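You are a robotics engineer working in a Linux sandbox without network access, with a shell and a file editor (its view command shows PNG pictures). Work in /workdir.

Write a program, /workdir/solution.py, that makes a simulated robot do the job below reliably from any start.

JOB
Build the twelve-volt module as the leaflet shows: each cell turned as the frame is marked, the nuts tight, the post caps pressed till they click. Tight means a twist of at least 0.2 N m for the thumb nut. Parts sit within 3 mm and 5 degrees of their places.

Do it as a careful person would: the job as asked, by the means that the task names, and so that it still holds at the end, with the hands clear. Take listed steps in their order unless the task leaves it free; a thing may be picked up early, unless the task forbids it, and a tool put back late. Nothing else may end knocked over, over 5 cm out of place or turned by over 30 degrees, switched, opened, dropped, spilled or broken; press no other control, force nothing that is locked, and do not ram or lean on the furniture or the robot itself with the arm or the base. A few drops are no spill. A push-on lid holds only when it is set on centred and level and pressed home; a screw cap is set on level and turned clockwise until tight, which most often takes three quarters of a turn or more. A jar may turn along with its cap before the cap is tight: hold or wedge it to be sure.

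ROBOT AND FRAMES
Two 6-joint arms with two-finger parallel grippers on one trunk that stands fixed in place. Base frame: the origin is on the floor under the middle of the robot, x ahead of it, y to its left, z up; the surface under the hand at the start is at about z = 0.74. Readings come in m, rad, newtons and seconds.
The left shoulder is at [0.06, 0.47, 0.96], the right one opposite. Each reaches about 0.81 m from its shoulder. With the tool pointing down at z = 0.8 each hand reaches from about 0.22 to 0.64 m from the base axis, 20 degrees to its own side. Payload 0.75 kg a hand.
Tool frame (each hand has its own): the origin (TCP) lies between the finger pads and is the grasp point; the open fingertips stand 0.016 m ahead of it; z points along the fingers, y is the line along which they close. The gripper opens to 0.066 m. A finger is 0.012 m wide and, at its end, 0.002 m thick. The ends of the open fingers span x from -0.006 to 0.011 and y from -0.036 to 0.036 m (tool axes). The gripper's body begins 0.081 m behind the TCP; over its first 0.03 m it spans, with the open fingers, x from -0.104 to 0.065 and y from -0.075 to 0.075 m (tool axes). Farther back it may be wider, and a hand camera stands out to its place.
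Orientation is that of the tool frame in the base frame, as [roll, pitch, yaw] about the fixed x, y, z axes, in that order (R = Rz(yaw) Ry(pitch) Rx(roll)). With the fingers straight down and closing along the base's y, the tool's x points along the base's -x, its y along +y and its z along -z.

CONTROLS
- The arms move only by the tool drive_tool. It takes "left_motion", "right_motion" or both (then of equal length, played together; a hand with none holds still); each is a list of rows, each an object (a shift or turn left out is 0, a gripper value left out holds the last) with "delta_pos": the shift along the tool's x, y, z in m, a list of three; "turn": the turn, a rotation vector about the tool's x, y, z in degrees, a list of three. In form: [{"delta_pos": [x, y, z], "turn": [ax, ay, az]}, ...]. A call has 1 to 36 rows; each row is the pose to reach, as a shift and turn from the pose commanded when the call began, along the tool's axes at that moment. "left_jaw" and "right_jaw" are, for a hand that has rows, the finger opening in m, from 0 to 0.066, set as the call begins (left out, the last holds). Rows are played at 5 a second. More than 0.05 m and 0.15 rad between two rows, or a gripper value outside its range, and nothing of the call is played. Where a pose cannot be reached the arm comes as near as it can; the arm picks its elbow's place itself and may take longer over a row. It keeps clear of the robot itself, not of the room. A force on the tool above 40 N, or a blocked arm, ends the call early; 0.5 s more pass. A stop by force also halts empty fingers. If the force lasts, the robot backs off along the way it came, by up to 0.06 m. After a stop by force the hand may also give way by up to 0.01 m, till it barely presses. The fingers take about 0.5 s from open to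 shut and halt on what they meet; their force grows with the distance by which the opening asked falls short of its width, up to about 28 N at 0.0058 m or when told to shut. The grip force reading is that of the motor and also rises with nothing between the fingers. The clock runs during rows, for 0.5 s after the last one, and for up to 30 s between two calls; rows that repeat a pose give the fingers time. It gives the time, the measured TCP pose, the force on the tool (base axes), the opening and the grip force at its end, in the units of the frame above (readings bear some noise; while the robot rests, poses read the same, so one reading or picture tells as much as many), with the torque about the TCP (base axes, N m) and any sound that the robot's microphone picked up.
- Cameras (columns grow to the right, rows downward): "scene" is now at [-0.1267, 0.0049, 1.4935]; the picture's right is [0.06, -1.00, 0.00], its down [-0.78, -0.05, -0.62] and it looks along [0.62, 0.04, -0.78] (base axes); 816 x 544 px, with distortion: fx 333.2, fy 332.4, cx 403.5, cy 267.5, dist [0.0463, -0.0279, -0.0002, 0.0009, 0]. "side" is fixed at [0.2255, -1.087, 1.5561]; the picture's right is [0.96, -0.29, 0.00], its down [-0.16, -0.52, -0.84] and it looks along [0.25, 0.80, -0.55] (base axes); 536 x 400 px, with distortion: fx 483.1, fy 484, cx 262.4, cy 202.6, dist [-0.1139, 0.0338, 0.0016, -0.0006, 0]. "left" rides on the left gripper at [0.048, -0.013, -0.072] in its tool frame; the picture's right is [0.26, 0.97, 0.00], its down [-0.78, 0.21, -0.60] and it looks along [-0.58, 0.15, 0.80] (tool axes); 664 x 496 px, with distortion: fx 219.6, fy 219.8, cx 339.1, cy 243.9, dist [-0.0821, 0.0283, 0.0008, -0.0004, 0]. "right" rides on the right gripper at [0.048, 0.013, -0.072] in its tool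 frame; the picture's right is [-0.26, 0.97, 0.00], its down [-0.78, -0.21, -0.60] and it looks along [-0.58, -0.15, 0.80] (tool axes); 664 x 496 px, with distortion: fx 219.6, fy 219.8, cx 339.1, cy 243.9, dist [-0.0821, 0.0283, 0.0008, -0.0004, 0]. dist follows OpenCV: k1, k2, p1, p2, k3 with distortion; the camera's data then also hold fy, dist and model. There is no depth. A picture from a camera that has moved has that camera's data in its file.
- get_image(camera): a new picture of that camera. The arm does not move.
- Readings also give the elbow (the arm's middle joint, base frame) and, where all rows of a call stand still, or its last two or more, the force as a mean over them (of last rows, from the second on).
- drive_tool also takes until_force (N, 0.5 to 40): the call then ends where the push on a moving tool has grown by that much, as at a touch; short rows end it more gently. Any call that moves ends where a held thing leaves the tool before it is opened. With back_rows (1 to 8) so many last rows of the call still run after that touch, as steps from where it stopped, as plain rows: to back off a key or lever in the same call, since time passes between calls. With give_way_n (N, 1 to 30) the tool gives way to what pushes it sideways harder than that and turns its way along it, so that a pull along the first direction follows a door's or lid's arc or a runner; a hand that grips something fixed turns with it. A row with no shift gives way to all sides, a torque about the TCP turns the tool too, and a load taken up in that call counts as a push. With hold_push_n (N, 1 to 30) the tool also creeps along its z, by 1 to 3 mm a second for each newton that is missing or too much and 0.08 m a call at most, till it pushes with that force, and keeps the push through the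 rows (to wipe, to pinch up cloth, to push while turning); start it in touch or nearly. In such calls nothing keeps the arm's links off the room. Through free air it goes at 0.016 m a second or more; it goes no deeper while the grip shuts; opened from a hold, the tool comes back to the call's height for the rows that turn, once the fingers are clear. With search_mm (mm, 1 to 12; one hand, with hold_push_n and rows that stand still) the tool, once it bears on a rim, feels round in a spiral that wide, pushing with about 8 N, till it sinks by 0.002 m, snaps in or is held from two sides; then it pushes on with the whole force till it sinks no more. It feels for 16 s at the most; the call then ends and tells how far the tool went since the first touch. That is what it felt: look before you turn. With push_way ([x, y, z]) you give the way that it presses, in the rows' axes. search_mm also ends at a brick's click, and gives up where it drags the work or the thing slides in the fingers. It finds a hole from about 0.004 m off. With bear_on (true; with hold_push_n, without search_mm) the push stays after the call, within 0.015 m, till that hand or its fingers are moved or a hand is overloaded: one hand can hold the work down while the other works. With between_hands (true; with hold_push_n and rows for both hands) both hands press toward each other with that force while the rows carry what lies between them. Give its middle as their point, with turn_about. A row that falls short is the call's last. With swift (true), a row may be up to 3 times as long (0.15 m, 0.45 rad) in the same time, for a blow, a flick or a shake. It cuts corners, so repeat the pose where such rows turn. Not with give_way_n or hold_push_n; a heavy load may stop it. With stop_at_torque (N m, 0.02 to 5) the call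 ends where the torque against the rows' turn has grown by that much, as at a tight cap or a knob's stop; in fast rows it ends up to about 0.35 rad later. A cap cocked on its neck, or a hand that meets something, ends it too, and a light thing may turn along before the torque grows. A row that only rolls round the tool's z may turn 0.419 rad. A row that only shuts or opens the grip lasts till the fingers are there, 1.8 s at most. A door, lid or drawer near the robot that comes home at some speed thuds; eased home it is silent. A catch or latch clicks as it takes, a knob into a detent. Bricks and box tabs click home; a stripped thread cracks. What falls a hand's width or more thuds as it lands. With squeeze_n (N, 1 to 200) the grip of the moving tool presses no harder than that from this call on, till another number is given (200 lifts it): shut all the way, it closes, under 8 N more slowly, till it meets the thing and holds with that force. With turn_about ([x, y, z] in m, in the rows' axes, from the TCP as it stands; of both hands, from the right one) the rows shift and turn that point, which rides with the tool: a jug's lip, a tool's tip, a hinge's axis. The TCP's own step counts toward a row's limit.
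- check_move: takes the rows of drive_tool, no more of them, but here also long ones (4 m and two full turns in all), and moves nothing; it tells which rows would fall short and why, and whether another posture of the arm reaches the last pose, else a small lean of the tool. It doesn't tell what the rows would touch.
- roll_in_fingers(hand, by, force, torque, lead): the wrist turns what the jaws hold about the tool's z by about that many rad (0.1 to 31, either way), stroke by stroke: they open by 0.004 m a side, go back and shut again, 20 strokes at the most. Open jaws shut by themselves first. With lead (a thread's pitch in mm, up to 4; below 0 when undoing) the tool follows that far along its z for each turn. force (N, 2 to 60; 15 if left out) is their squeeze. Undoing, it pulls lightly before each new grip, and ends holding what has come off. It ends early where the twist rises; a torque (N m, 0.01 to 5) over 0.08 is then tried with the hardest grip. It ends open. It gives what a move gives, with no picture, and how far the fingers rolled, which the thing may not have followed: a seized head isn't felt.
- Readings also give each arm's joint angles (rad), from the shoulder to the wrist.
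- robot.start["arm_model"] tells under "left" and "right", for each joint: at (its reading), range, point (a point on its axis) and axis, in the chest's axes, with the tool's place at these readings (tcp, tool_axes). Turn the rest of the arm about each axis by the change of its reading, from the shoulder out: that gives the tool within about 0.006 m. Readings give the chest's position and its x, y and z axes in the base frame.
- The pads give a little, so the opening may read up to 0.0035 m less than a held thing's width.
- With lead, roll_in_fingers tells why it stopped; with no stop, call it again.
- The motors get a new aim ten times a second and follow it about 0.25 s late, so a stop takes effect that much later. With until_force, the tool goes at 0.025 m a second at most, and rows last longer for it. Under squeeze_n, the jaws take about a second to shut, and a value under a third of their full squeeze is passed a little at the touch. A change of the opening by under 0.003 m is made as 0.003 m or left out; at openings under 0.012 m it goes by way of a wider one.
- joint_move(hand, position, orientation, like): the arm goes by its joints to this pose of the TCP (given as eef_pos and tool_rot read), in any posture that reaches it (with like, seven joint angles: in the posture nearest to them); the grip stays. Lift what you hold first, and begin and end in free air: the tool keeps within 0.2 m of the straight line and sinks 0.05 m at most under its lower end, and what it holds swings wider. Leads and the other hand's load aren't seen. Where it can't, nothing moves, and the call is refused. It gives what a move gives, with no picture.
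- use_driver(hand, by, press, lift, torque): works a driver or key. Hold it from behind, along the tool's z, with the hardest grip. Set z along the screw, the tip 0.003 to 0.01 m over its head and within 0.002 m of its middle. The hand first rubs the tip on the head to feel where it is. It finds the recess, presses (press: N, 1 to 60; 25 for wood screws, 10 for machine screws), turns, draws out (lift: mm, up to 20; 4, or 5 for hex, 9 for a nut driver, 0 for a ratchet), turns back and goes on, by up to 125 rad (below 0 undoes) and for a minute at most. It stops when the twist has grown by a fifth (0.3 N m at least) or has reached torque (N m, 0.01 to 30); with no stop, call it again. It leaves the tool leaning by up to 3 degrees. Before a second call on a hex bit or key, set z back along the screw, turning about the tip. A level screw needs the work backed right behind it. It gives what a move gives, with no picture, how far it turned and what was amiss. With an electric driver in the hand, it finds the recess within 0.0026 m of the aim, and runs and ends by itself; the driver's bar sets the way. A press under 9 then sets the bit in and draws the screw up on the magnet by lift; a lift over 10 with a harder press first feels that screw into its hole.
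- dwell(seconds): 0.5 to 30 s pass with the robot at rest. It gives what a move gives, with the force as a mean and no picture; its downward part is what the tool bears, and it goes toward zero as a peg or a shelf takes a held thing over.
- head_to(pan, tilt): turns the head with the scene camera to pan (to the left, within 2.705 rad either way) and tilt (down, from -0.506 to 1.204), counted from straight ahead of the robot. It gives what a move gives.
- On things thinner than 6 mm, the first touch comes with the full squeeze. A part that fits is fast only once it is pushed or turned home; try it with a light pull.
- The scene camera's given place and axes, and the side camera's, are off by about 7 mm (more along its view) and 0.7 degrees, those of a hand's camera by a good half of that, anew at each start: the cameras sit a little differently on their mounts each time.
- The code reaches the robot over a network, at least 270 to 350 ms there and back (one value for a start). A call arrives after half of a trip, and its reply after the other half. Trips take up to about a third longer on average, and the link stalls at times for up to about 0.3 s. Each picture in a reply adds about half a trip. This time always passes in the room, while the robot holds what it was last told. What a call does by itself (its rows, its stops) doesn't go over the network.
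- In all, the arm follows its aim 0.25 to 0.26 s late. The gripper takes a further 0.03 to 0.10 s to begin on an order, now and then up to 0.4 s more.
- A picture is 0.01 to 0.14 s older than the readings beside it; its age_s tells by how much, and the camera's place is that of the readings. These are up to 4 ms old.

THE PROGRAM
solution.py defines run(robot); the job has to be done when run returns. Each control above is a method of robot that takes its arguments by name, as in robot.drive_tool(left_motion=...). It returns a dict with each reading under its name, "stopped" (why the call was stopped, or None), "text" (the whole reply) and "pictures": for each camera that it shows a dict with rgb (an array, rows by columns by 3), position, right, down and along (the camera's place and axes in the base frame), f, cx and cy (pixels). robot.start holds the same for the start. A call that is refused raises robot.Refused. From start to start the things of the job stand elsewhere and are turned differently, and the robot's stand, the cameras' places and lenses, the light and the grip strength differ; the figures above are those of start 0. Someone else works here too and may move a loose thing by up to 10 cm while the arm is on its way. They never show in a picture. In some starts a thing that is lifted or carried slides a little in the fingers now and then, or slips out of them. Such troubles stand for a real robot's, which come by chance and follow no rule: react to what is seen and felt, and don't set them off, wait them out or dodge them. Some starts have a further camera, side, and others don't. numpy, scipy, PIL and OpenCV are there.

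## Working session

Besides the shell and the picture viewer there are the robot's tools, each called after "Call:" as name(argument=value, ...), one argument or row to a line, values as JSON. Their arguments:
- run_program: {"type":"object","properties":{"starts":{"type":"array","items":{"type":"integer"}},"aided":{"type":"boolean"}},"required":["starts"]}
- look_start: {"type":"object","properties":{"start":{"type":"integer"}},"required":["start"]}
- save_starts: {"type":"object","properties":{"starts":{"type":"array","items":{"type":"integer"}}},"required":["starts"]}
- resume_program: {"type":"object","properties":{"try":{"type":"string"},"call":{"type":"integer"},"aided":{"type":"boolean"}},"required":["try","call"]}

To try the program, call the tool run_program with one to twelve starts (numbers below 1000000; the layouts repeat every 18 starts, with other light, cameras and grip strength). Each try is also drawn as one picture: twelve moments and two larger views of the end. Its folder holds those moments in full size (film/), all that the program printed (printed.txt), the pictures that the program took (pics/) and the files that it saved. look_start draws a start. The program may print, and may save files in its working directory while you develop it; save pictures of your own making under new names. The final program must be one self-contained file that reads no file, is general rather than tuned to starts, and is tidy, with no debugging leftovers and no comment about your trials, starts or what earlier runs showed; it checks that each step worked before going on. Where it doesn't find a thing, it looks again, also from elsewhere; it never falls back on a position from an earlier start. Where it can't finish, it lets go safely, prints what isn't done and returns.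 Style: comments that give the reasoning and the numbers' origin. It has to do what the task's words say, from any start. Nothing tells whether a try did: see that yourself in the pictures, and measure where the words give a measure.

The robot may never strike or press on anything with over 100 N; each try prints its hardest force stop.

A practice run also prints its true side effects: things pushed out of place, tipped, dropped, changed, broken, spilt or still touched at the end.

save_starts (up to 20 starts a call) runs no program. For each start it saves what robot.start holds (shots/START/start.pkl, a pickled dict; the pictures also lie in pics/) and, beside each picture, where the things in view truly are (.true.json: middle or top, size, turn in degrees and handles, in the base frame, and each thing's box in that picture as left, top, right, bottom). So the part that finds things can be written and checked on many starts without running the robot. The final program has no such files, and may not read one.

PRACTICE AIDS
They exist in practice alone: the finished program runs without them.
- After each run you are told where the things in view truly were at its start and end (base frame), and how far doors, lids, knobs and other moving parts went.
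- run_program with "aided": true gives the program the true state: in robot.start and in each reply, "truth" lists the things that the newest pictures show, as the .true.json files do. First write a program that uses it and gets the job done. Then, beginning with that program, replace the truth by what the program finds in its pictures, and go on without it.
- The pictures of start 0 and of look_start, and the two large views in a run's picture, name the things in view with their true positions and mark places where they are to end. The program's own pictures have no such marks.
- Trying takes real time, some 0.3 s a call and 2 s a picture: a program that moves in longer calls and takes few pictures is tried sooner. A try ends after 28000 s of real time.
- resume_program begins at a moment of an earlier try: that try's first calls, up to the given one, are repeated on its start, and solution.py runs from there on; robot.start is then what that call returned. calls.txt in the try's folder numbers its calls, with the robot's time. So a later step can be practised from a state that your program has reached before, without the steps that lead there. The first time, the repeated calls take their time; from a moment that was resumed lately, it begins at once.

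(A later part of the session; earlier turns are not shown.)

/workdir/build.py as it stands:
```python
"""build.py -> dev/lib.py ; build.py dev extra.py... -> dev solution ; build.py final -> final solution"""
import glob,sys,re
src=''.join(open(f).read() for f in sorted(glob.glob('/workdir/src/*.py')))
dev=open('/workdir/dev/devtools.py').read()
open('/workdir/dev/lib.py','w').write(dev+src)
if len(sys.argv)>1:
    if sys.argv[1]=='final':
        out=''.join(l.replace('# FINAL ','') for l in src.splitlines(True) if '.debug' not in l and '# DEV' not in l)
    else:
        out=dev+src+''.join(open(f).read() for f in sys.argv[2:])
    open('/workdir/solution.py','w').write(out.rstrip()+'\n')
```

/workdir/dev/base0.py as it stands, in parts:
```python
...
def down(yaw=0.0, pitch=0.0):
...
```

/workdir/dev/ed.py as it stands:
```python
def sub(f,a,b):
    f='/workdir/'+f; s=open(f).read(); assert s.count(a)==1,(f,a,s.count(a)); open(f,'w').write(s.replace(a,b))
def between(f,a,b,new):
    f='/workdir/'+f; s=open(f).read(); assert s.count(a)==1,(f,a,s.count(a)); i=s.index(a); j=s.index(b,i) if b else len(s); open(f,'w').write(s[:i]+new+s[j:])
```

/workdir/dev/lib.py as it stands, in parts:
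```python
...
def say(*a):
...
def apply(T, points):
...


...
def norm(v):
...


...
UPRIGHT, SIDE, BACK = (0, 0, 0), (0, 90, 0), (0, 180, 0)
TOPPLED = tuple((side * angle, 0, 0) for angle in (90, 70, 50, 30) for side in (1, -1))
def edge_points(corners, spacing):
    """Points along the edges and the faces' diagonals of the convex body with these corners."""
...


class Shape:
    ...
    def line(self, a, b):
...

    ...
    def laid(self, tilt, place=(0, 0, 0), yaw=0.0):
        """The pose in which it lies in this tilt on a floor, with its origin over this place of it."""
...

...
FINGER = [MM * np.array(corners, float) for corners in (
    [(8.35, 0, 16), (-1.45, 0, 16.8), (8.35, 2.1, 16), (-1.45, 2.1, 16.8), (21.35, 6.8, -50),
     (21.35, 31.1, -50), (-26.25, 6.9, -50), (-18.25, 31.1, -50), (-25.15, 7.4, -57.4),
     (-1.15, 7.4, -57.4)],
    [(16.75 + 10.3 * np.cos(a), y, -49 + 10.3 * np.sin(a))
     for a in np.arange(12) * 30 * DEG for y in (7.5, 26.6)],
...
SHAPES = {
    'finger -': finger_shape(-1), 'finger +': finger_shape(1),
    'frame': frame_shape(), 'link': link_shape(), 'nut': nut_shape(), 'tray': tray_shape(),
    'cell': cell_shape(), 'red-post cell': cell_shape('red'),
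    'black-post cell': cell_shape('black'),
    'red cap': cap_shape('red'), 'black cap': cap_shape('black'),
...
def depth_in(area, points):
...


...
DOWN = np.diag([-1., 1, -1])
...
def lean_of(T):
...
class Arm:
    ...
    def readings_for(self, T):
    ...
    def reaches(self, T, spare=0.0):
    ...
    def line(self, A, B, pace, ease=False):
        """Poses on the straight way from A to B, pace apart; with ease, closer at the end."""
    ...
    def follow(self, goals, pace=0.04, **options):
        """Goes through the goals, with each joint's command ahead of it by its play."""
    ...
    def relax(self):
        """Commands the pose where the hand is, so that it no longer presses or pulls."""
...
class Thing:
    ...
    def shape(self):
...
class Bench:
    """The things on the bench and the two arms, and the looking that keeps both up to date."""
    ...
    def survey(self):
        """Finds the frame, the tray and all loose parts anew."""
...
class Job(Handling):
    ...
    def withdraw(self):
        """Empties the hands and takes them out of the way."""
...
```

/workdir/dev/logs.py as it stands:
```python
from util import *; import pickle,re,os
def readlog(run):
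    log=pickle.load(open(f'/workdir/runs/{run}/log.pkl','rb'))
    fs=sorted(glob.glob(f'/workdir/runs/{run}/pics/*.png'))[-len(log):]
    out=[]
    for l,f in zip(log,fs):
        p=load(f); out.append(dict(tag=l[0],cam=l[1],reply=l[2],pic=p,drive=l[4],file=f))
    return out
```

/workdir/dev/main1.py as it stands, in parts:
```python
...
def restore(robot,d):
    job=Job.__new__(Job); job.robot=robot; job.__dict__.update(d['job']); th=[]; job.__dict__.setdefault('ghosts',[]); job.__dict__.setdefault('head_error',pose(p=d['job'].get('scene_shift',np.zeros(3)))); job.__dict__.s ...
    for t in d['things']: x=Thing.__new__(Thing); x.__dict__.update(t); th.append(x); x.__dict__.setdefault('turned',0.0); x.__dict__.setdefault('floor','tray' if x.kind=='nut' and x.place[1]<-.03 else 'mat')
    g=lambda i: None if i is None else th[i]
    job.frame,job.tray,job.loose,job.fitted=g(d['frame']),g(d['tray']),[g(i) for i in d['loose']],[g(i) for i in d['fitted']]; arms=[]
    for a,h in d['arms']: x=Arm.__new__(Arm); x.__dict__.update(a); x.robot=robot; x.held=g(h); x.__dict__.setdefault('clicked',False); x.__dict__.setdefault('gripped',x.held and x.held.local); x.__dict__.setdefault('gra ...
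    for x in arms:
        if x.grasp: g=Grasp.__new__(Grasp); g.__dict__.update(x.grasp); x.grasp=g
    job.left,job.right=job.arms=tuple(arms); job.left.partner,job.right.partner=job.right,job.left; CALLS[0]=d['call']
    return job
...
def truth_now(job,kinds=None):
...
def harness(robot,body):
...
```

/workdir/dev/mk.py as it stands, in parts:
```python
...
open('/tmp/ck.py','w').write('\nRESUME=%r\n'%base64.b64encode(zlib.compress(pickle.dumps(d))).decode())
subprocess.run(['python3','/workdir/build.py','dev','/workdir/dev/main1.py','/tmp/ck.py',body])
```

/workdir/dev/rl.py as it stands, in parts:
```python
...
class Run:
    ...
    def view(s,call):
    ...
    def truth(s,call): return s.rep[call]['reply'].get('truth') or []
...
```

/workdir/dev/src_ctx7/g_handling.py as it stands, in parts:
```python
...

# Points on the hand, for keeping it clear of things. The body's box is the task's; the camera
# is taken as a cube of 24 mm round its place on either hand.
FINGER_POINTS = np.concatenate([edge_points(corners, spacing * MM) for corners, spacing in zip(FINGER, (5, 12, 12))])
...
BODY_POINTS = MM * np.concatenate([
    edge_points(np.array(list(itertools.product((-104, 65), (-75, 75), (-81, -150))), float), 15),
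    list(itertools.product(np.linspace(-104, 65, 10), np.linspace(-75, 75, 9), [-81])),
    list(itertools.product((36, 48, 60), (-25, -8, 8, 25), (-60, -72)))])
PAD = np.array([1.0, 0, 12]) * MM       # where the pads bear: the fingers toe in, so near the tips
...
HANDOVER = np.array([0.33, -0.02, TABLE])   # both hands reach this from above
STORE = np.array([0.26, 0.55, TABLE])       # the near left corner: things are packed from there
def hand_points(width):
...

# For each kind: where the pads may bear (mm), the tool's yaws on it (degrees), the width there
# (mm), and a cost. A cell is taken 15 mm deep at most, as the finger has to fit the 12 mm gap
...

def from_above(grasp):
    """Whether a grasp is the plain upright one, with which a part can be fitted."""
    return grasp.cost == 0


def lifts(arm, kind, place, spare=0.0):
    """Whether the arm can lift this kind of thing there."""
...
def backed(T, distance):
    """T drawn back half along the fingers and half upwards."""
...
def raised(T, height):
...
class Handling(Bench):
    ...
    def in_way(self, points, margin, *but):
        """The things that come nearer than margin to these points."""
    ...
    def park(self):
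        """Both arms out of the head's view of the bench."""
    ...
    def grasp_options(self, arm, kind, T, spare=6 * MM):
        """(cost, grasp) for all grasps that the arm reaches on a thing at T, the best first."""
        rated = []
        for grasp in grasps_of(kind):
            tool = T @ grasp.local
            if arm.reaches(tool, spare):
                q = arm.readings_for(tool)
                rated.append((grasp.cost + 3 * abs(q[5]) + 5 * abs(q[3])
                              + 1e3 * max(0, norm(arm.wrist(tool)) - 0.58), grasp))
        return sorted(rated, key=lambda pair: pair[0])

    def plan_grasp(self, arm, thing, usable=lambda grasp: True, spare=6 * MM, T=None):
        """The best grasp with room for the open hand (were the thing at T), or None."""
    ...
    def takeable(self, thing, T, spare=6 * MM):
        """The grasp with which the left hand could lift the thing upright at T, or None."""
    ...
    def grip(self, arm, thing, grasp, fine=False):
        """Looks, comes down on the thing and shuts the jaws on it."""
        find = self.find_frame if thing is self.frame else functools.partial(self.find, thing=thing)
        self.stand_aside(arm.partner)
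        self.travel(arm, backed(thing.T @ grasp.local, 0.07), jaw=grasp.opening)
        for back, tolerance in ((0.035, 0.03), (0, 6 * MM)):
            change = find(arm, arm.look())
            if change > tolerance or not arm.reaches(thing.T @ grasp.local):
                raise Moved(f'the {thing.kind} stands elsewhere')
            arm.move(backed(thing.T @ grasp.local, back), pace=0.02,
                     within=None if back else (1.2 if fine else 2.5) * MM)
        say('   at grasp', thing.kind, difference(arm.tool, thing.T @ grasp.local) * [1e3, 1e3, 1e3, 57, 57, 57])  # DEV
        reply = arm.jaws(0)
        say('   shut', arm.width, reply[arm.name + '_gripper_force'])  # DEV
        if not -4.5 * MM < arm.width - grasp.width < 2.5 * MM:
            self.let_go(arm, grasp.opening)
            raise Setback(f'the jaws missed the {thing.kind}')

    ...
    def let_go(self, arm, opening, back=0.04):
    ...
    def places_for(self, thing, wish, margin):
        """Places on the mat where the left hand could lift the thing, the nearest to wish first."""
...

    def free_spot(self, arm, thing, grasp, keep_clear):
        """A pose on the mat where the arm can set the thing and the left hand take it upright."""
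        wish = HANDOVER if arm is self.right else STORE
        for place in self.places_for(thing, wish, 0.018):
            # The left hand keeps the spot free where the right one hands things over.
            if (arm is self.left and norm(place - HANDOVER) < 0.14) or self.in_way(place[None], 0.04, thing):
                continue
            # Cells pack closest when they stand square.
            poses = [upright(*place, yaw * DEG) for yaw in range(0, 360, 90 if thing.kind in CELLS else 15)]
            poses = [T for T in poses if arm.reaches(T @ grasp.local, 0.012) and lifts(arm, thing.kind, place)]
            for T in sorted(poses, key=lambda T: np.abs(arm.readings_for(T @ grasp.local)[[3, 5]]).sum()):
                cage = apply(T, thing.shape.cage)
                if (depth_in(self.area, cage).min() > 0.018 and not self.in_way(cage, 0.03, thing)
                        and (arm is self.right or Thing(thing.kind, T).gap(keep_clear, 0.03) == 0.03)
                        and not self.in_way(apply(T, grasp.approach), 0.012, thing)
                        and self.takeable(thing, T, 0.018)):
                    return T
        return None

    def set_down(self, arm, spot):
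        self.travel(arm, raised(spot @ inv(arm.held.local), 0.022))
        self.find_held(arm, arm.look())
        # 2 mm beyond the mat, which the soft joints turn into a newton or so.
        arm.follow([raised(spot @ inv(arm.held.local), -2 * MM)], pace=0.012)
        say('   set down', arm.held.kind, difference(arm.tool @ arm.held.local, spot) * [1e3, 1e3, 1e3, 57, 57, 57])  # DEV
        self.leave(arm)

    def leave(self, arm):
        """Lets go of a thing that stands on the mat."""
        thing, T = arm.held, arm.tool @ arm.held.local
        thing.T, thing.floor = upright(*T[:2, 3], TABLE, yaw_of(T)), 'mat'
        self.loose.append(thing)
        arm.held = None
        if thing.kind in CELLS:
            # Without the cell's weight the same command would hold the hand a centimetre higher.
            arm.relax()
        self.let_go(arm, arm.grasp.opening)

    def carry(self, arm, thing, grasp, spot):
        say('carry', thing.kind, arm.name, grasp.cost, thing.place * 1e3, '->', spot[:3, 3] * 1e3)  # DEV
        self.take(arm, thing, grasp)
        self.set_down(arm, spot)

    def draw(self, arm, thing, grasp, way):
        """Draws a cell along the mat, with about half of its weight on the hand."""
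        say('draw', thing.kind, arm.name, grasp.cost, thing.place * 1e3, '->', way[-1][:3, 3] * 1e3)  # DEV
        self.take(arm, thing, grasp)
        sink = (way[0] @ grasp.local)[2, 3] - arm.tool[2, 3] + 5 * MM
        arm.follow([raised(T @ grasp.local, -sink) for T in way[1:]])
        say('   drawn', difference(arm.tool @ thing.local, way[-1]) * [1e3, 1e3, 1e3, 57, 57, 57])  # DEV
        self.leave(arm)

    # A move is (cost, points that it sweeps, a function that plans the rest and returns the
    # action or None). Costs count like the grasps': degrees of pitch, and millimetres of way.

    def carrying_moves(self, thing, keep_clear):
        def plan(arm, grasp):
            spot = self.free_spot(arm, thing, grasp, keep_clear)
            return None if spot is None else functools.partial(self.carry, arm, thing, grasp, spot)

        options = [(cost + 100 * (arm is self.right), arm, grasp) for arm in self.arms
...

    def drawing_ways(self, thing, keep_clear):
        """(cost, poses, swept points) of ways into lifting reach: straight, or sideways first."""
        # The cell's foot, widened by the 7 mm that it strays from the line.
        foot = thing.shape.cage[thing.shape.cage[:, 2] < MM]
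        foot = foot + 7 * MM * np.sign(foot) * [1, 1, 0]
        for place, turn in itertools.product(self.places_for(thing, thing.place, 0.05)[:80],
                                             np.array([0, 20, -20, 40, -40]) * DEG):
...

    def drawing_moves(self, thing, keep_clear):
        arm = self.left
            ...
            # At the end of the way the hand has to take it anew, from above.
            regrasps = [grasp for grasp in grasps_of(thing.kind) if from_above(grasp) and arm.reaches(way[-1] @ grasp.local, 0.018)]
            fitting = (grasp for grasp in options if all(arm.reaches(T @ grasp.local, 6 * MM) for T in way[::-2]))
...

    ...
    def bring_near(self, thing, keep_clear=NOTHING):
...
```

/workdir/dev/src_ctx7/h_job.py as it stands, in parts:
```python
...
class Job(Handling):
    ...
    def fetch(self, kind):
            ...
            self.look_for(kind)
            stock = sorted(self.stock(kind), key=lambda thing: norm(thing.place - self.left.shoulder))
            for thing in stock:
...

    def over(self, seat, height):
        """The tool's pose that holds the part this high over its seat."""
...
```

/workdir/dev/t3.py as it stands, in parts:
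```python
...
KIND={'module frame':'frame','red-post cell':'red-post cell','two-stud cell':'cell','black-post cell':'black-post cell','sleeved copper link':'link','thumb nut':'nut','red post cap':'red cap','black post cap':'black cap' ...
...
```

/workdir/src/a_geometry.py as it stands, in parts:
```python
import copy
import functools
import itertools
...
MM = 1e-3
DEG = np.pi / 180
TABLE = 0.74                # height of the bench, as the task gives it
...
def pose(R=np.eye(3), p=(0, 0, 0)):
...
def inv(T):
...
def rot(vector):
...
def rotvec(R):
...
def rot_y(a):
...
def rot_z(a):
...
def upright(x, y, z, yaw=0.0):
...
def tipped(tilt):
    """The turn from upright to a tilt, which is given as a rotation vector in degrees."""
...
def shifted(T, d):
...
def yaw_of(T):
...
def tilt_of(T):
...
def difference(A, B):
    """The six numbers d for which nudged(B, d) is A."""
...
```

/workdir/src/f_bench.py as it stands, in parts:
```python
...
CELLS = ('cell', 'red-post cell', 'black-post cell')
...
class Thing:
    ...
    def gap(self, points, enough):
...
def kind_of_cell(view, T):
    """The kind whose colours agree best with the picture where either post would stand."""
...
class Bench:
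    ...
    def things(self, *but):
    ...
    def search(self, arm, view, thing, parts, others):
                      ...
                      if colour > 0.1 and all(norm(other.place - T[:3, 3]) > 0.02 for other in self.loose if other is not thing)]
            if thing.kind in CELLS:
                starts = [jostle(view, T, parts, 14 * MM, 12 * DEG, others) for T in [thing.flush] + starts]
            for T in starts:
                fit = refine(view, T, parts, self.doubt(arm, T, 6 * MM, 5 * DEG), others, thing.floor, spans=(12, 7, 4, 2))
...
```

```bash
cd /workdir/dev; ls ../runs | tr '\n' ' '; cat > t12.py <<'E'
"""survey on logged head views: t12.py RUNPREFIX (all head views with truth)"""
from rl import *; import lib,sys,time
from t3 import KIND
lib.say=lambda *a: None
for d in sorted(glob.glob(f'/workdir/runs/{sys.argv[1]}*'),key=lambda d:int(d.split('start')[-1])):
    n=d.split('/')[-1]; r=Run(n); heads=[c for c,l in r.looks.items() if l['what']=='scene']
    if len(sys.argv)>2: heads=[int(a) for a in sys.argv[2:]]
    else: heads=heads[:1]
    for c in heads:
        v=r.view(c); b=Bench(FakeRobot); b.head_view=lambda: v; t0=time.time(); b.survey(); T=r.truth(c); bad=[]
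        for t in b.loose:
            mid=apply(t.T,(t.shape.low+t.shape.high)/2)
            d_=min([norm(mid[:2]-u['centre'][:2]) for u in T if KIND.get(u['name'])==t.kind]+[9])
            if d_>.025 or t.tilt!=UPRIGHT: bad.append('%s(%d,%d)%s d=%d'%(t.kind,*mid[:2]*100,t.tilt,d_*1e3))
        print(n,c,len(b.loose),bool(b.frame),bool(b.tray),bad,'%.1fs'%(time.time()-t0),flush=True)
E
timeout 550 python3 t12.py 025; python3 t12.py 025_start25 $(python3 -c "
from rl import *
r=Run('025_start25'); print(*[c for c,l in r.looks.items() if l['what']=='scene' and c>140][:3])")
```

```text
002_start0 003_start0 004_start0 005_start0 006_start0 007_start1 007_start13 007_start2 007_start3 007_start5 007_start8 008_start0 008_start1 008_start3 008_start5 009_start0 009_start1 009_start5 010_start5 011_start0 011_start1 011_start3 011_start5 012_start5 013_start5 014_start0 015_start0 015_start1 015_start3 015_start5 016_start0 017_start0 018_start0 019_start0 020_start0 021_start0 022_start0 023_start1 023_start10 023_start11 023_start12 023_start2 023_start3 023_start4 023_start5 023_start6 023_start7 023_start8 023_start9 024_start10 024_start2 024_start3 024_start6 025_start1 025_start13 025_start16 025_start19 025_start22 025_start25 025_start28 025_start31 025_start34 025_start37 025_start4 025_start7 025_start1 4 15 True True [] 4.9s
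025_start4 4 15 True True [] 4.0s
025_start7 4 15 True True ['link(64,-32)(0, 0, 0) d=25', 'link(70,-34)(0, 0, 0) d=27'] 3.3s
025_start13 5 15 True True [] 3.5s
025_start16 4 15 True True [] 3.7s
025_start19 4 15 True True ['black-post cell(59,48)(0, 0, 0) d=27', 'cell(62,39)(0, 0, 0) d=25'] 3.7s
025_start22 4 15 True True [] 3.8s
025_start25 4 15 True True [] 3.4s
025_start28 5 15 True True [] 3.2s
025_start31 4 15 True True [] 3.7s
025_start34 4 15 True True [] 3.9s
025_start37 4 15 True True [] 3.7s
025_start25 154 14 True True ['cell(56,39)(90, 0, 0) d=11', 'black-post cell(56,26)(-90, 0, 0) d=10'] 9.6s
025_start25 181 14 True True ['cell(56,39)(90, 0, 0) d=11', 'black-post cell(56,26)(-90, 0, 0) d=10'] 8.4s
025_start25 206 14 True True ['cell(56,39)(90, 0, 0) d=11', 'black-post cell(56,26)(-90, 0, 0) d=10'] 8.5s
```

```bash
cd /workdir/dev; python3 - <<'E'
from ed import *
sub('src/a_geometry.py','import copy\n','import collections\nimport copy\n')
G='src/g_handling.py'
sub(G,"""# Points on the hand, for keeping it clear of things. The body's box is the task's; the camera
# is taken as a cube of 24 mm round its place on either hand.""","""# Points on the hand, for keeping it clear of things. The body's box is the task's; the camera
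# is taken as a cube of 24 mm round its place on either hand, and the wrist as 90 mm thick.""")
sub(G,"""    list(itertools.product(np.linspace(-104, 65, 10)""","""    edge_points(np.array(list(itertools.product((-45, 45), (-45, 45), (-170, -245))), float), 30),
    list(itertools.product(np.linspace(-104, 65, 10)""")
between(G,"# For each kind: where the pads may bear","def from_above",'''# Where the pads may bear on a thing (mm), the tool's yaws there (degrees), the width (mm), a cost,
# and the degrees by which the hand pitches before it sets the thing down, to turn a fallen one.
Grip = collections.namedtuple('Grip', 'point yaws width cost turn', defaults=(0, 0))
ROUND, ALONG_X, ALONG_Y = range(0, 360, 15), (90, -90), (0, 180)
UNTURNED = 250              # the cost of carrying a fallen thing as it lies, to be turned later


def round_grips(kind, height, width):
    point = (0, 0, height)
    return {(kind, UPRIGHT): [Grip(point, ROUND, width)],
            (kind, SIDE): [Grip(point, [0], width, 0, 90), Grip(point, [180], width, 0, -90),
                           Grip(point, ALONG_Y, width, UNTURNED)],
            (kind, BACK): [Grip(point, ROUND, width, 0, 90), Grip(point, ROUND, width, UNTURNED)]}


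GRIPS = {
    # By its middle divider, or else by its front wall.
    ('frame', UPRIGHT): [Grip((7.45, 0, 30), [0], 11.4)]
    + [Grip((-45.5, y, 36), ALONG_X, 4, 60 + abs(y)) for y in (-64, -18, 18, 64)],
    ('link', UPRIGHT): [Grip((0, 0, 7), ALONG_X, 19), Grip((0, 0, 8), ALONG_Y, 16, 15)],
    ('link', SIDE): [Grip((0, 0, 8), [0], 16, 0, 90), Grip((0, 0, 8), [180], 16, 0, -90),
                     Grip((0, 0, 8), ALONG_Y, 16, UNTURNED), Grip((0, 0, 6.6), ALONG_X, 13.2, UNTURNED)],
    # End over end, until it leans so far past the vertical that it drops the right way up.
    ('link', BACK): [Grip((0, 23, 0.75), [90], 18, 0, 110), Grip((0, -23, 0.75), [-90], 18, 0, 110),
                     Grip((0, 0, 6), ALONG_X, 19, UNTURNED)],
    **round_grips('nut', 13, 24), **round_grips('red cap', 15, 22), **round_grips('black cap', 15, 22),
    # 15 mm deep at most, as the finger has to fit the 12 mm gap to its neighbour in the frame.
    **{(kind, UPRIGHT): [Grip((x, 0, 71), ALONG_Y, 34, 2 * abs(x)) for x in (0, -12, 12, -24, 24)] for kind in CELLS},
    # Toppled, it is too wide for the jaws but for its terminals: a 5.5 mm stud or a 14 mm post.
    **{(kind, tilt): [Grip((x, 0, 94), ALONG_X, 10) for x in (-32, 32)] for kind in CELLS for tilt in TOPPLED},
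}


class Grasp:
    """The tool's pose on a thing, the thing's width there, and the opening to come in with."""

    def __init__(self, local, width, cost, tilt, then):
        """tilt: the one in which the thing is taken; then: the one in which it is set down."""
        self.local, self.width, self.cost, self.tilt, self.then = local, width, cost, tilt, then
        self.opening = width + 16 * MM

    def sweep(self, tilt):
        """Points, on the thing's axes, that the open hand passes on its way in or out."""
        rest, points = pose(tipped(tilt)), hand_points(self.opening)
        return np.concatenate([apply(inv(rest) @ backed(rest @ self.local, d), points) for d in (0, 0.02, 0.04, 0.06)])

    @functools.cached_property
    def approach(self):
        return self.sweep(self.tilt)


@functools.lru_cache(maxsize=None)
def grasps_of(kind, tilt):
    """All ways to take this kind of thing: from above, or pitched about the closing line."""
    shape, grasps = SHAPES[kind], []
    for point, yaws, width, cost, turn in GRIPS[kind, tilt]:
        for yaw, pitch in itertools.product(yaws, [0] + list(range(-60, 0, 10)) + list(range(10, 66, 5))):
            R = tipped(tilt).T @ rot_z(yaw * DEG) @ rot_y(-pitch * DEG) @ DOWN
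            T = pose(R, np.array(point) * MM - R @ PAD)
            then = tuple(rotvec(tipped(tilt) @ rot(-turn * DEG * R[:, 1])) / DEG) if turn else tilt
            rests = [shape.laid(tilt), shape.laid(then)]
            for rest in rests:
                # The tips stay 3 mm over the mat, or over a link's tabs.
                tabs = kind == 'link' and width == 16 and rest[2, 2] > 0.9
                lowest = apply(rest @ T, FINGER[0])[:, 2].min() - 1.6 * MM * tabs
                T = shifted(T, rest[2, :3] * max(0, 3 * MM - lowest))
            # Pitched backwards, the body's long side hangs low and the camera sees little.
            grasp = Grasp(T, width * MM, cost + abs(pitch) + 40 * (pitch < 0), tilt, then)
            if (all(apply(rest @ T, BODY_POINTS)[:, 2].min() > 0.012 for rest in rests)
                    and shape.gap(grasp.approach, 3 * MM) > 2 * MM):
                grasps.append(grasp)
    return grasps


''')
sub(G,'''    return grasp.cost == 0
''','''    return grasp.cost == 0 and grasp.tilt == UPRIGHT


def turning(grasp):
    return grasp.then != grasp.tilt
''')
sub(G,"        for grasp in grasps_of(kind):\n            tool","        for grasp in grasps_of(kind, Thing(kind, T).tilt):\n            tool")
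sub(G,"for grasp in grasps_of(thing.kind) if","for grasp in grasps_of(thing.kind, UPRIGHT) if")
sub(G,"""        if not -4.5 * MM < arm.width - grasp.width < 2.5 * MM:""","""        # The pads give, so the opening reads about 1 mm short.
        if abs(arm.width - grasp.width + MM) > (6.8 if grasp.tilt in TOPPLED else 3.5) * MM:""")
between(G,"    def free_spot(","    def set_down(",'''    def handy(self, thing, T):
        """Whether the left hand could take the thing at T for fitting, or for turning if it lies."""
        if Thing(thing.kind, T).tilt == UPRIGHT:
            return self.takeable(thing, T, 0.018)
        return self.plan_grasp(self.left, thing, turning, 0.018, T)

    def free_spot(self, arm, thing, grasp, keep_clear):
        """A handy pose on the mat in which the arm can set the thing down, or None."""
        wish = HANDOVER if arm is self.right else STORE
        departure, lifted = grasp.sweep(grasp.then), raised(thing.T @ grasp.local, 0.06)
        for place in self.places_for(thing, wish, 0.018):
            # The left hand keeps the spot free where the right one hands things over.
            if (arm is self.left and norm(place - HANDOVER) < 0.14) or self.in_way(place[None], 0.04, thing):
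                continue
            # Cells pack closest when they stand square.
            poses = [thing.shape.laid(grasp.then, place, yaw * DEG) for yaw in range(0, 360, 90 if thing.kind in CELLS else 15)]
            poses = [T for T in poses if arm.reaches(T @ grasp.local, 0.012) and lifts(arm, thing.kind, place)]
            for T in sorted(poses, key=lambda T: np.abs(arm.readings_for(T @ grasp.local)[[3, 5]]).sum()):
                cage = apply(T, thing.shape.cage)
                if (depth_in(self.area, cage).min() < 0.018 or self.in_way(cage, 0.03, thing)
                        or arm is self.left and Thing(thing.kind, T).gap(keep_clear, 0.03) < 0.03
                        or self.in_way(apply(T, departure), 0.012, thing)):
                    continue
                # So great a turn may lead through the wrist's dead point or over a joint's stop.
                if (all(map(arm.reaches, arm.line(lifted, raised(T @ grasp.local, 0.06), 0.05))) if turning(grasp)
                        else self.handy(thing, T)):
                    return T
        return None

''')
sub(G,"""        thing, T = arm.held, arm.tool @ arm.held.local
        thing.T, thing.floor = upright(*T[:2, 3], TABLE, yaw_of(T)), 'mat'
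""","""        thing = arm.held
        thing.T, thing.floor = arm.tool @ thing.local, 'mat'
        thing.T = thing.flush
""")
sub(G,"""        self.set_down(arm, spot)

    def draw(""","""        self.set_down(arm, spot)
        if turning(grasp):
            self.park()
            self.survey()

    def swing_up(self, arm, thing, grasp, way):
        \"\"\"Stands a toppled cell up by a terminal, which turns between the pads.\"\"\"
        say('swing', thing.kind, arm.name, grasp.cost, thing.place * 1e3, '->', way[-1][:3, 3] * 1e3)  # DEV
        self.grip(arm, thing, grasp)
        # The close look has placed it better than the plan had it.
        better = (thing.T @ grasp.local - way[0])[:3, 3]
        reply = arm.follow([shifted(T, better) for T in way[1:]], pace=0.012)
        say('   swung', reply['left_force'], arm.width, difference(arm.tool, shifted(way[-1], better)) * [1e3, 1e3, 1e3, 57, 57, 57])  # DEV
        arm.relax()
        self.let_go(arm, grasp.opening)
        self.park()
        self.survey()

    def draw(""")
sub(G,"""    def drawing_ways(""",'''    def swinging_moves(self, thing, keep_clear):
        """The cell turns up about its lowest edge; drawn towards its top, it ends where it lay."""
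        start, side = thing.level, np.sign(thing.T[2, 1])
        edge, forward = np.array([0, -side * 16, 1]) * MM, np.cross(start[:3, 0], [0, 0, side]) * -1
        for pull, arm in itertools.product((0, 0.03, 0.06), self.arms):
            poses = [shifted(start @ pose(rot([-side * share * tilt_of(start), 0, 0]), edge) @ pose(p=-edge),
                             share * pull * -forward) for share in np.linspace(0, 1, 10)]
            for cost, grasp in self.grasp_options(arm, thing.kind, start)[:8]:
                pad = apply(grasp.local, PAD)
                way = [shifted(start @ grasp.local, apply(T, pad) - apply(start, pad)) for T in poses]
                if all(arm.reaches(T, 6 * MM) for T in way + [backed(way[-1], 0.04)]):
                    swept = [apply(start, grasp.approach)] + [apply(T, thing.shape.cage) for T in poses[5:]]
                    swept += [apply(T, hand_points(grasp.opening)) for T in way[1:]]
                    yield (cost + 1e3 * pull + 1e3 * max(0, norm((way[-1][:3, 3] - arm.shoulder)[:2]) - 0.55),
                           np.concatenate(swept), lambda plan=(arm, thing, grasp, way): functools.partial(self.swing_up, *plan))

    def drawing_ways(''')
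sub(G,"""        rated = []
        for cost, swept, plan in (self.drawing_moves if heavy else self.carrying_moves)(thing, keep_clear):""","""        moves = self.swinging_moves if thing.tilt in TOPPLED else self.drawing_moves if heavy else self.carrying_moves
        rated = []
        for cost, swept, plan in moves(thing, keep_clear):""")
sub('src/f_bench.py',"""        if thing.kind in CELLS:
            thing.kind = kind_of_cell(view, thing.T)
        if thing.kind != before""","""        if thing.kind in CELLS and thing.tilt == UPRIGHT:
            thing.kind = kind_of_cell(view, thing.T)
        if thing.kind != before""")
sub('src/h_job.py',"key=lambda thing: norm(thing.place - self.left.shoulder))","key=lambda thing: norm(thing.place - self.left.shoulder) + (thing.tilt != UPRIGHT))")
E
cd ..; python3 build.py; cd dev; cat > /tmp/a.py <<'E'
from rl import *; import time
for (k,t) in GRIPS:
    if k in('red-post cell','black-post cell','black cap'): continue
    t0=time.time(); G=grasps_of(k,t); 
    def p(g,tilt): R=tipped(tilt)@g.local[:3,:3]; return int(round(np.degrees(np.arctan2(-R[2,0],-R[2,2]))))
    S=sorted({(p(g,g.tilt),p(g,g.then)) for g in G if turning(g)}); P=sorted({p(g,g.tilt) for g in G if not turning(g)})
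    print(k,t,len(G),S,P,'%.1fs'%(time.time()-t0),{tuple(np.round(tipped(g.then)[2],2)+0) for g in G if turning(g)} if t==SIDE or k=='link' else '')
E
cp /tmp/a.py a.py; python3 a.py
```

```text
frame (0, 0, 0) 62 [] [-40, -30, -20, -10, 0, 10, 15, 20, 25, 30, 35, 40, 45, 50] 0.1s 
link (0, 0, 0) 56 [] [-40, -30, -20, -10, 0, 10, 15, 20, 25, 30, 35, 40, 45, 50] 0.0s set()
link (0, 90, 0) 32 [(-40, 50), (50, -40)] [-40, -30, -20, -10, 0, 10, 15, 20, 25, 30, 35, 40, 45, 50] 0.0s {(np.float64(0.0), np.float64(0.0), np.float64(1.0))}
link (0, 180, 0) 30 [(-40, 70)] [-40, -30, -20, -10, 0, 10, 15, 20, 25, 30, 35, 40, 45, 50] 0.0s {(np.float64(0.0), np.float64(0.94), np.float64(0.34)), (np.float64(0.0), np.float64(-0.94), np.float64(0.34))}
nut (0, 0, 0) 336 [] [-40, -30, -20, -10, 0, 10, 15, 20, 25, 30, 35, 40, 45, 50] 0.1s 
nut (0, 90, 0) 30 [(-40, 50), (50, -40)] [-40, -30, -20, -10, 0, 10, 15, 20, 25, 30, 35, 40, 45, 50] 0.0s {(np.float64(0.0), np.float64(0.0), np.float64(1.0))}
nut (0, 180, 0) 360 [(-40, 50)] [-40, -30, -20, -10, 0, 10, 15, 20, 25, 30, 35, 40, 45, 50] 0.2s 
red cap (0, 0, 0) 336 [] [-40, -30, -20, -10, 0, 10, 15, 20, 25, 30, 35, 40, 45, 50] 0.1s 
red cap (0, 90, 0) 30 [(-40, 50), (50, -40)] [-40, -30, -20, -10, 0, 10, 15, 20, 25, 30, 35, 40, 45, 50] 0.0s {(np.float64(0.0), np.float64(0.0), np.float64(1.0))}
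red cap (0, 180, 0) 360 [(-40, 50)] [-40, -30, -20, -10, 0, 10, 15, 20, 25, 30, 35, 40, 45, 50] 0.2s 
cell (0, 0, 0) 190 [] [-60, -50, -40, -30, -20, -10, 0, 10, 15, 20, 25, 30, 35, 40, 45, 50, 55, 60, 65] 0.1s 
cell (90, 0, 0) 28 [] [-40, -30, -20, -10, 0, 10, 15, 20, 25, 30, 35, 40, 45, 50] 0.0s 
cell (-90, 0, 0) 28 [] [-40, -30, -20, -10, 0, 10, 15, 20, 25, 30, 35, 40, 45, 50] 0.0s 
cell (70, 0, 0) 46 [] [-50, -40, -30, -20, -10, 0, 10, 15, 20, 25, 30, 35, 40, 45, 50, 55, 60, 65] 0.0s 
cell (-70, 0, 0) 46 [] [-50, -40, -30, -20, -10, 0, 10, 15, 20, 25, 30, 35, 40, 45, 50, 55, 60, 65] 0.0s 
cell (50, 0, 0) 60 [] [-60, -50, -40, -30, -20, -10, 0, 10, 15, 20, 25, 30, 35, 40, 45, 50, 55, 60, 65] 0.0s 
cell (-50, 0, 0) 60 [] [-60, -50, -40, -30, -20, -10, 0, 10, 15, 20, 25, 30, 35, 40, 45, 50, 55, 60, 65] 0.0s 
cell (30, 0, 0) 72 [] [-60, -50, -40, -30, -20, -10, 0, 10, 15, 20, 25, 30, 35, 40, 45, 50, 55, 60, 65] 0.0s 
cell (-30, 0, 0) 72 [] [-60, -50, -40, -30, -20, -10, 0, 10, 15, 20, 25, 30, 35, 40, 45, 50, 55, 60, 65] 0.0s 
```

```bash
cd /workdir/dev; python3 - <<'E'
from ed import *
G='src/g_handling.py'
sub(G,"np.cross(start[:3, 0], [0, 0, side]) * -1","np.cross(start[:3, 0], [0, 0, side])")
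sub(G,"share * pull * -forward)","share * pull * forward)")
sub(G,"shape.gap(grasp.approach, 3 * MM) > 2 * MM","shape.gap(grasp.approach, 3 * MM) == 3 * MM")
sub('dev/main1.py',"        if x.grasp: g=Grasp.__new__(Grasp); g.__dict__.update(x.grasp); x.grasp=g","        if x.grasp: g=Grasp.__new__(Grasp); g.tilt=g.then=UPRIGHT; g.__dict__.update(x.grasp); x.grasp=g")
E
cd ..; python3 build.py; cd dev; python3 a.py | cut -c1-80 | head -12; grep -n "" ../runs/025_start25/say.txt | sed -n '/\[14[0-9]/p' | cut -c1-200; ls ../runs/025_start25 | head -30
cat > b1.py <<'E'
def body(job):
    job.withdraw(); job.survey()
    for k in range(3):
        T=[t for t in job.loose if t.tilt!=UPRIGHT]
        say('truth',truth_now(job,['cell']))
        say('fallen',[(t.kind,t.place*1e3,t.tilt,t.heading/DEG) for t in T])
        if not T: break
        try: job.bring_near(T[0])
        except Setback as e: say('SETBACK',repr(e))
def run(robot): harness(robot,body)
E
python3 mk.py 025_start25 147 /workdir/dev/b1.py
```

```text
frame (0, 0, 0) 58 [] [-40, -30, -20, -10, 0, 10, 15, 20, 25, 30, 35, 40, 45, 50
link (0, 0, 0) 56 [] [-40, -30, -20, -10, 0, 10, 15, 20, 25, 30, 35, 40, 45, 50]
link (0, 90, 0) 30 [(-40, 50), (50, -40)] [-40, -30, -20, -10, 0, 10, 15, 20, 25
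link (0, 180, 0) 30 [(-40, 70)] [-40, -30, -20, -10, 0, 10, 15, 20, 25, 30, 35, 
nut (0, 0, 0) 308 [] [-40, -30, -20, -10, 0, 10, 15, 20, 25, 30, 35, 40, 45, 50]
nut (0, 90, 0) 30 [(-40, 50), (50, -40)] [-40, -30, -20, -10, 0, 10, 15, 20, 25,
nut (0, 180, 0) 332 [(-40, 50)] [-40, -30, -20, -10, 0, 10, 15, 20, 25, 30, 35, 
red cap (0, 0, 0) 336 [] [-40, -30, -20, -10, 0, 10, 15, 20, 25, 30, 35, 40, 45,
red cap (0, 90, 0) 30 [(-40, 50), (50, -40)] [-40, -30, -20, -10, 0, 10, 15, 20,
red cap (0, 180, 0) 360 [(-40, 50)] [-40, -30, -20, -10, 0, 10, 15, 20, 25, 30, 
cell (0, 0, 0) 190 [] [-60, -50, -40, -30, -20, -10, 0, 10, 15, 20, 25, 30, 35, 
cell (90, 0, 0) 26 [] [-40, -30, -20, -10, 10, 15, 20, 25, 30, 35, 40, 45, 50] 0
214:[140  299.1] take cell [581.03 460.22 740.  ]
215:[142  302.0]    direct cell 0.975 161 [-0.26 -0.71  1.98 -0.01  0.24 -0.15]
216:[144  304.2]    direct cell 0.969 160 [ 0.43  0.2  -0.25 -0.   -0.23  0.04]
217:[145  306.4]    at grasp cell [ 0.15 -0.72 -0.25 -0.17  0.29  0.1 ]
218:[146  308.4]    shut 0.034 22.900
219:[147  311.9] STOPPED drive_tool stopped in row 11 (left hand): the held thing left the tool; the commanded pose is now the measured one
220:[147  311.9] TEXT drive_tool stopped in row 11 (left hand): the held thing left the tool; the commanded pose is now the measured one
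221:[147  311.9] SETBACK Setback('the left arm stopped: stopped in row 11 (left hand): the held thing left the tool; the commanded pose is now the measured one')
222:[147  311.9] CHECKPOINT setback 2
calls.txt
ck_104.pkl
ck_111.pkl
ck_122.pkl
ck_129.pkl
ck_147.pkl
ck_176.pkl
ck_201.pkl
ck_226.pkl
ck_251.pkl
ck_276.pkl
ck_301.pkl
ck_326.pkl
ck_351.pkl
ck_376.pkl
film
film.png
log.pkl
pics
printed.txt
say.txt
solution.py
```

Call:
resume_program(
  try="025_start25",
  call=147,
  aided=true,
)

```text
start 25: the program ran to its end; ended at 359 s after 20 calls; force stops 0; side effects: none; picture: runs/026_start25/film.png
truly, at the start (base frame, m): module frame middle [0.532, 0.033, 0.762], turned -96.0 degrees; red-post cell middle [0.672, 0.207, 0.793], turned -109.0 degrees; two-stud cell middle [0.689, 0.304, 0.79], turned 96.0 degrees; two-stud cell middle [0.542, 0.277, 0.79], turned -84.0 degrees; black-post cell middle [0.568, 0.367, 0.793], turned -116.0 degrees; sleeved copper link middle [0.682, -0.339, 0.747], turned -55.0 degrees; sleeved copper link middle [0.467, -0.378, 0.747], turned -105.0 degrees; sleeved copper link middle [0.622, -0.318, 0.747], turned -82.0 degrees; thumb nut middle [0.476, -0.163, 0.753], turned -86.0 degrees; thumb nut middle [0.48, -0.212, 0.753], turned -86.0 degrees; thumb nut middle [0.483, -0.262, 0.753], turned -86.0 degrees; thumb nut middle [0.528, -0.159, 0.753], turned -86.0 degrees; thumb nut middle [0.531, -0.209, 0.753], turned -86.0 degrees; thumb nut middle [0.535, -0.259, 0.753], turned -86.0 degrees; red post cap middle [0.383, 0.06, 0.753], turned -109.0 degrees; black post cap middle [0.397, -0.014, 0.753], turned -88.0 degrees
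truly, at the end (base frame, m): module frame middle [0.39, 0.172, 0.762], turned -98.0 degrees; red-post cell middle [0.408, 0.239, 0.802], turned -98.0 degrees; two-stud cell middle [0.557, 0.48, 0.79], turned 91.0 degrees; two-stud cell middle [0.401, 0.194, 0.799], turned 82.0 degrees; black-post cell middle [0.552, 0.271, 0.757], turned 101.0 degrees; sleeved copper link middle [0.682, -0.339, 0.747], turned -55.0 degrees; sleeved copper link middle [0.467, -0.378, 0.747], turned -105.0 degrees; sleeved copper link middle [0.622, -0.318, 0.747], turned -82.0 degrees; thumb nut middle [0.476, -0.163, 0.753], turned -86.0 degrees; thumb nut middle [0.48, -0.212, 0.753], turned -86.0 degrees; thumb nut middle [0.483, -0.262, 0.753], turned -86.0 degrees; thumb nut middle [0.528, -0.159, 0.753], turned -86.0 degrees; thumb nut middle [0.531, -0.209, 0.753], turned -86.0 degrees; thumb nut middle [0.535, -0.259, 0.753], turned -86.0 degrees; red post cap middle [0.329, 0.545, 0.753], turned -49.0 degrees; black post cap middle [0.33, 0.485, 0.753], turned 2.0 degrees
ended well at 357.9 167
```

```bash
cd /workdir/runs/026_start25; cut -c1-420 say.txt | grep -v "   seen"
```

```text
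[154  321.4] truth [('red-post ', [0.408, 0.239, 0.802], -98.0, 0), ('two-stud ', [0.554, 0.406, 0.757], -94.0, 90), ('two-stud ', [0.401, 0.194, 0.799], 82.0, 0), ('black-pos', [0.552, 0.271, 0.757], 101.0, 90)]
[154  321.4] fallen [('cell', array([566.75, 448.54, 757.15]), (90, 0, 0), np.float64(-3.707924829466426)), ('black-post cell', array([564.51, 318.55, 757.15]), (-90, 0, 0), np.float64(176.1462614741791))]
[154  321.4] swing cell left 10 [566.75 448.54 757.15] -> [599.58 460.34 846.14]
[156  337.0]    direct cell 0.866 127 [ 1.5  -0.97 -0.07 -0.93 -0.09 -0.17]
[158  339.3]    direct cell 0.843 102 [-0.34  0.13  0.39  0.01 -0.12  0.09]
[159  341.3]    at grasp cell [ 0.02 -0.22  0.69 -0.17 -0.14  0.2 ]
[160  342.8]    shut 0.005 23.100
[161  347.9]    swung [13.5, -2.2, 1.9] 0.005 [ 0.12 -0.99  3.31  0.01 -0.08 -0.12]
[167  357.9] truth [('red-post ', [0.408, 0.239, 0.802], -98.0, 0), ('two-stud ', [0.557, 0.48, 0.79], 91.0, 0), ('two-stud ', [0.401, 0.194, 0.799], 82.0, 0), ('black-pos', [0.552, 0.271, 0.757], 101.0, 90)]
[167  357.9] fallen [('black-post cell', array([564.46, 318.57, 757.15]), (-90, 0, 0), np.float64(176.1406423889521))]
[167  357.9] SETBACK Setback('neither hand gets at the black-post cell')
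[167  357.9] truth [('red-post ', [0.408, 0.239, 0.802], -98.0, 0), ('two-stud ', [0.557, 0.48, 0.79], 91.0, 0), ('two-stud ', [0.401, 0.194, 0.799], 82.0, 0), ('black-pos', [0.552, 0.271, 0.757], 101.0, 90)]
[167  357.9] fallen [('black-post cell', array([564.46, 318.57, 757.15]), (-90, 0, 0), np.float64(176.1406423889521))]
[167  357.9] SETBACK Setback('neither hand gets at the black-post cell')
```

View /workdir/runs/026_start25/film.png

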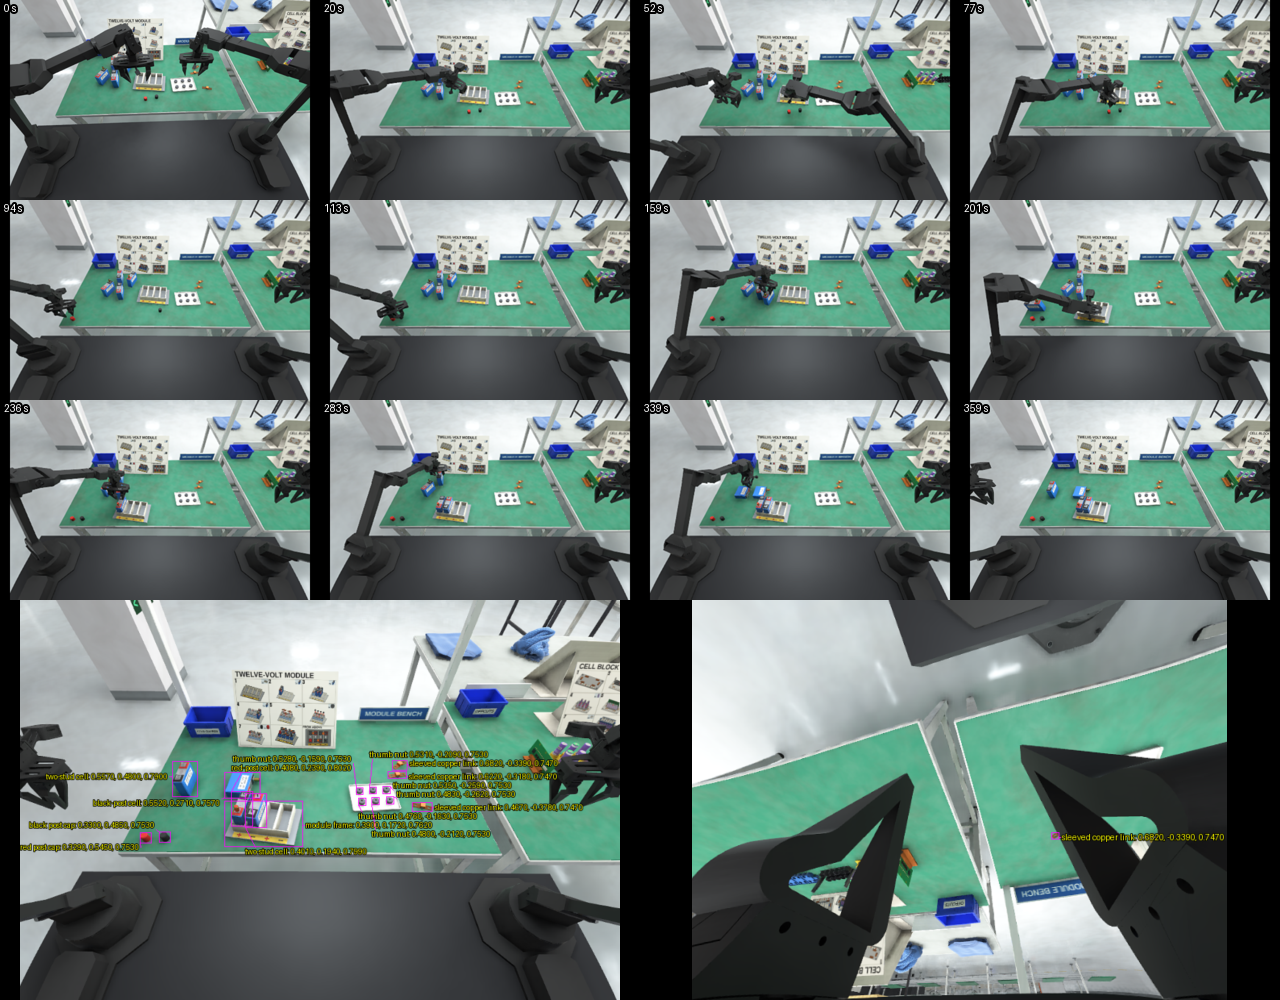

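```bash
cd /workdir/dev; python3 - <<'E'
from ed import *
G='src/g_handling.py'
sub(G,"""# Where the pads may bear on a thing (mm), the tool's yaws there (degrees), the width (mm), a cost,
# and the degrees by which the hand pitches before it sets the thing down, to turn a fallen one.
Grip = collections.namedtuple('Grip', 'point yaws width cost turn', defaults=(0, 0))""","""# Where the pads may bear on a thing (mm), the tool's yaws there, the width (mm) and a cost. For
# fallen things also: by how much the hand pitches before it sets the thing down again, and by
# how much it is spun round the thing's z. Angles are in degrees.
Grip = collections.namedtuple('Grip', 'point yaws width cost turn spin', defaults=(0, 0, 0))""")
sub(G,"""[Grip((x, 0, 94), ALONG_X, 10) for x in (-32, 32)] for kind in CELLS for tilt in TOPPLED},""",
"""[Grip((x, 0, 94), ALONG_X, 10, abs(spin), 0, spin) for x in (-32, 32) for spin in (0, 20, -20, 40, -40)]
       for kind in CELLS for tilt in TOPPLED},""")
sub(G,"cost, turn in GRIPS","cost, turn, spin in GRIPS")
sub(G,"R = tipped(tilt).T @ rot_z(yaw","R = rot_z(spin * DEG) @ tipped(tilt).T @ rot_z(yaw")
between(G,"    def swinging_moves(","    def drawing_ways(",'''    def swinging_moves(self, thing, keep_clear):
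        """The cell turns up about its lowest edge. While it is still low, it can be pulled along."""
        start, side, shares = thing.level, np.sign(thing.T[2, 1]), np.linspace(0, 1, 10)
        edge, forward = np.array([0, -side * 16, 1]) * MM, np.cross(start[:3, 0], [0, 0, side])
        arc = [start @ pose(rot([-side * share * tilt_of(start), 0, 0]), edge) @ pose(p=-edge) for share in shares]
        options = [(cost + abs(pitch) + 1e3 * abs(pull), arm, grasp, pitch, pull) for arm in self.arms
                   for cost, grasp in self.grasp_options(arm, thing.kind, start)[:30]
                   for pitch in (0, 20, -20, 40, -40) for pull in (0, 0.03, 0.06, -0.04)]
        for cost, arm, grasp, pitch, pull in sorted(options, key=lambda option: option[0]):
            poses = [shifted(T, min(1, 3 * share) * pull * forward) for share, T in zip(shares, arc)]
            slip = pitch * DEG - lean_of(grasp.local) @ grasp.local[:3, 1]
            way = [T @ grasp.local @ pose(rot_y(share * slip), PAD) @ pose(p=-PAD) for share, T in zip(shares, poses)]
            if all(arm.reaches(T, 6 * MM) for T in way[::-1]):
                swept = [apply(start, grasp.approach)] + [apply(T, thing.shape.cage) for T in poses[3::2]]
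                swept += [apply(T, hand_points(grasp.opening)) for T in way[1::2]]
                yield cost, np.concatenate(swept), lambda plan=(arm, thing, grasp, way): functools.partial(self.swing_up, *plan)

''')
E
cd ..; python3 build.py; cd dev; python3 mk.py 025_start25 147 /workdir/dev/b1.py
```

```text
(no output)
```

Call:
resume_program(
  try="025_start25",
  call=147,
  aided=true,
)

```text
start 25: the program ran to its end; ended at 396 s after 33 calls; force stops 0; side effects: none; picture: runs/027_start25/film.png
truly, at the start (base frame, m): module frame middle [0.532, 0.033, 0.762], turned -96.0 degrees; red-post cell middle [0.672, 0.207, 0.793], turned -109.0 degrees; two-stud cell middle [0.689, 0.304, 0.79], turned 96.0 degrees; two-stud cell middle [0.542, 0.277, 0.79], turned -84.0 degrees; black-post cell middle [0.568, 0.367, 0.793], turned -116.0 degrees; sleeved copper link middle [0.682, -0.339, 0.747], turned -55.0 degrees; sleeved copper link middle [0.467, -0.378, 0.747], turned -105.0 degrees; sleeved copper link middle [0.622, -0.318, 0.747], turned -82.0 degrees; thumb nut middle [0.476, -0.163, 0.753], turned -86.0 degrees; thumb nut middle [0.48, -0.212, 0.753], turned -86.0 degrees; thumb nut middle [0.483, -0.262, 0.753], turned -86.0 degrees; thumb nut middle [0.528, -0.159, 0.753], turned -86.0 degrees; thumb nut middle [0.531, -0.209, 0.753], turned -86.0 degrees; thumb nut middle [0.535, -0.259, 0.753], turned -86.0 degrees; red post cap middle [0.383, 0.06, 0.753], turned -109.0 degrees; black post cap middle [0.397, -0.014, 0.753], turned -88.0 degrees
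truly, at the end (base frame, m): module frame middle [0.39, 0.172, 0.762], turned -98.0 degrees; red-post cell middle [0.408, 0.239, 0.802], turned -98.0 degrees; two-stud cell middle [0.557, 0.478, 0.79], turned 90.0 degrees; two-stud cell middle [0.401, 0.194, 0.799], turned 82.0 degrees; black-post cell middle [0.55, 0.353, 0.793], turned -81.0 degrees; sleeved copper link middle [0.682, -0.339, 0.747], turned -55.0 degrees; sleeved copper link middle [0.467, -0.378, 0.747], turned -105.0 degrees; sleeved copper link middle [0.622, -0.318, 0.747], turned -82.0 degrees; thumb nut middle [0.476, -0.163, 0.753], turned -86.0 degrees; thumb nut middle [0.48, -0.212, 0.753], turned -86.0 degrees; thumb nut middle [0.483, -0.262, 0.753], turned -86.0 degrees; thumb nut middle [0.528, -0.159, 0.753], turned -86.0 degrees; thumb nut middle [0.531, -0.209, 0.753], turned -86.0 degrees; thumb nut middle [0.535, -0.259, 0.753], turned -86.0 degrees; red post cap middle [0.329, 0.545, 0.753], turned -49.0 degrees; black post cap middle [0.33, 0.485, 0.753], turned 2.0 degrees
ended well at 395.4 180
```

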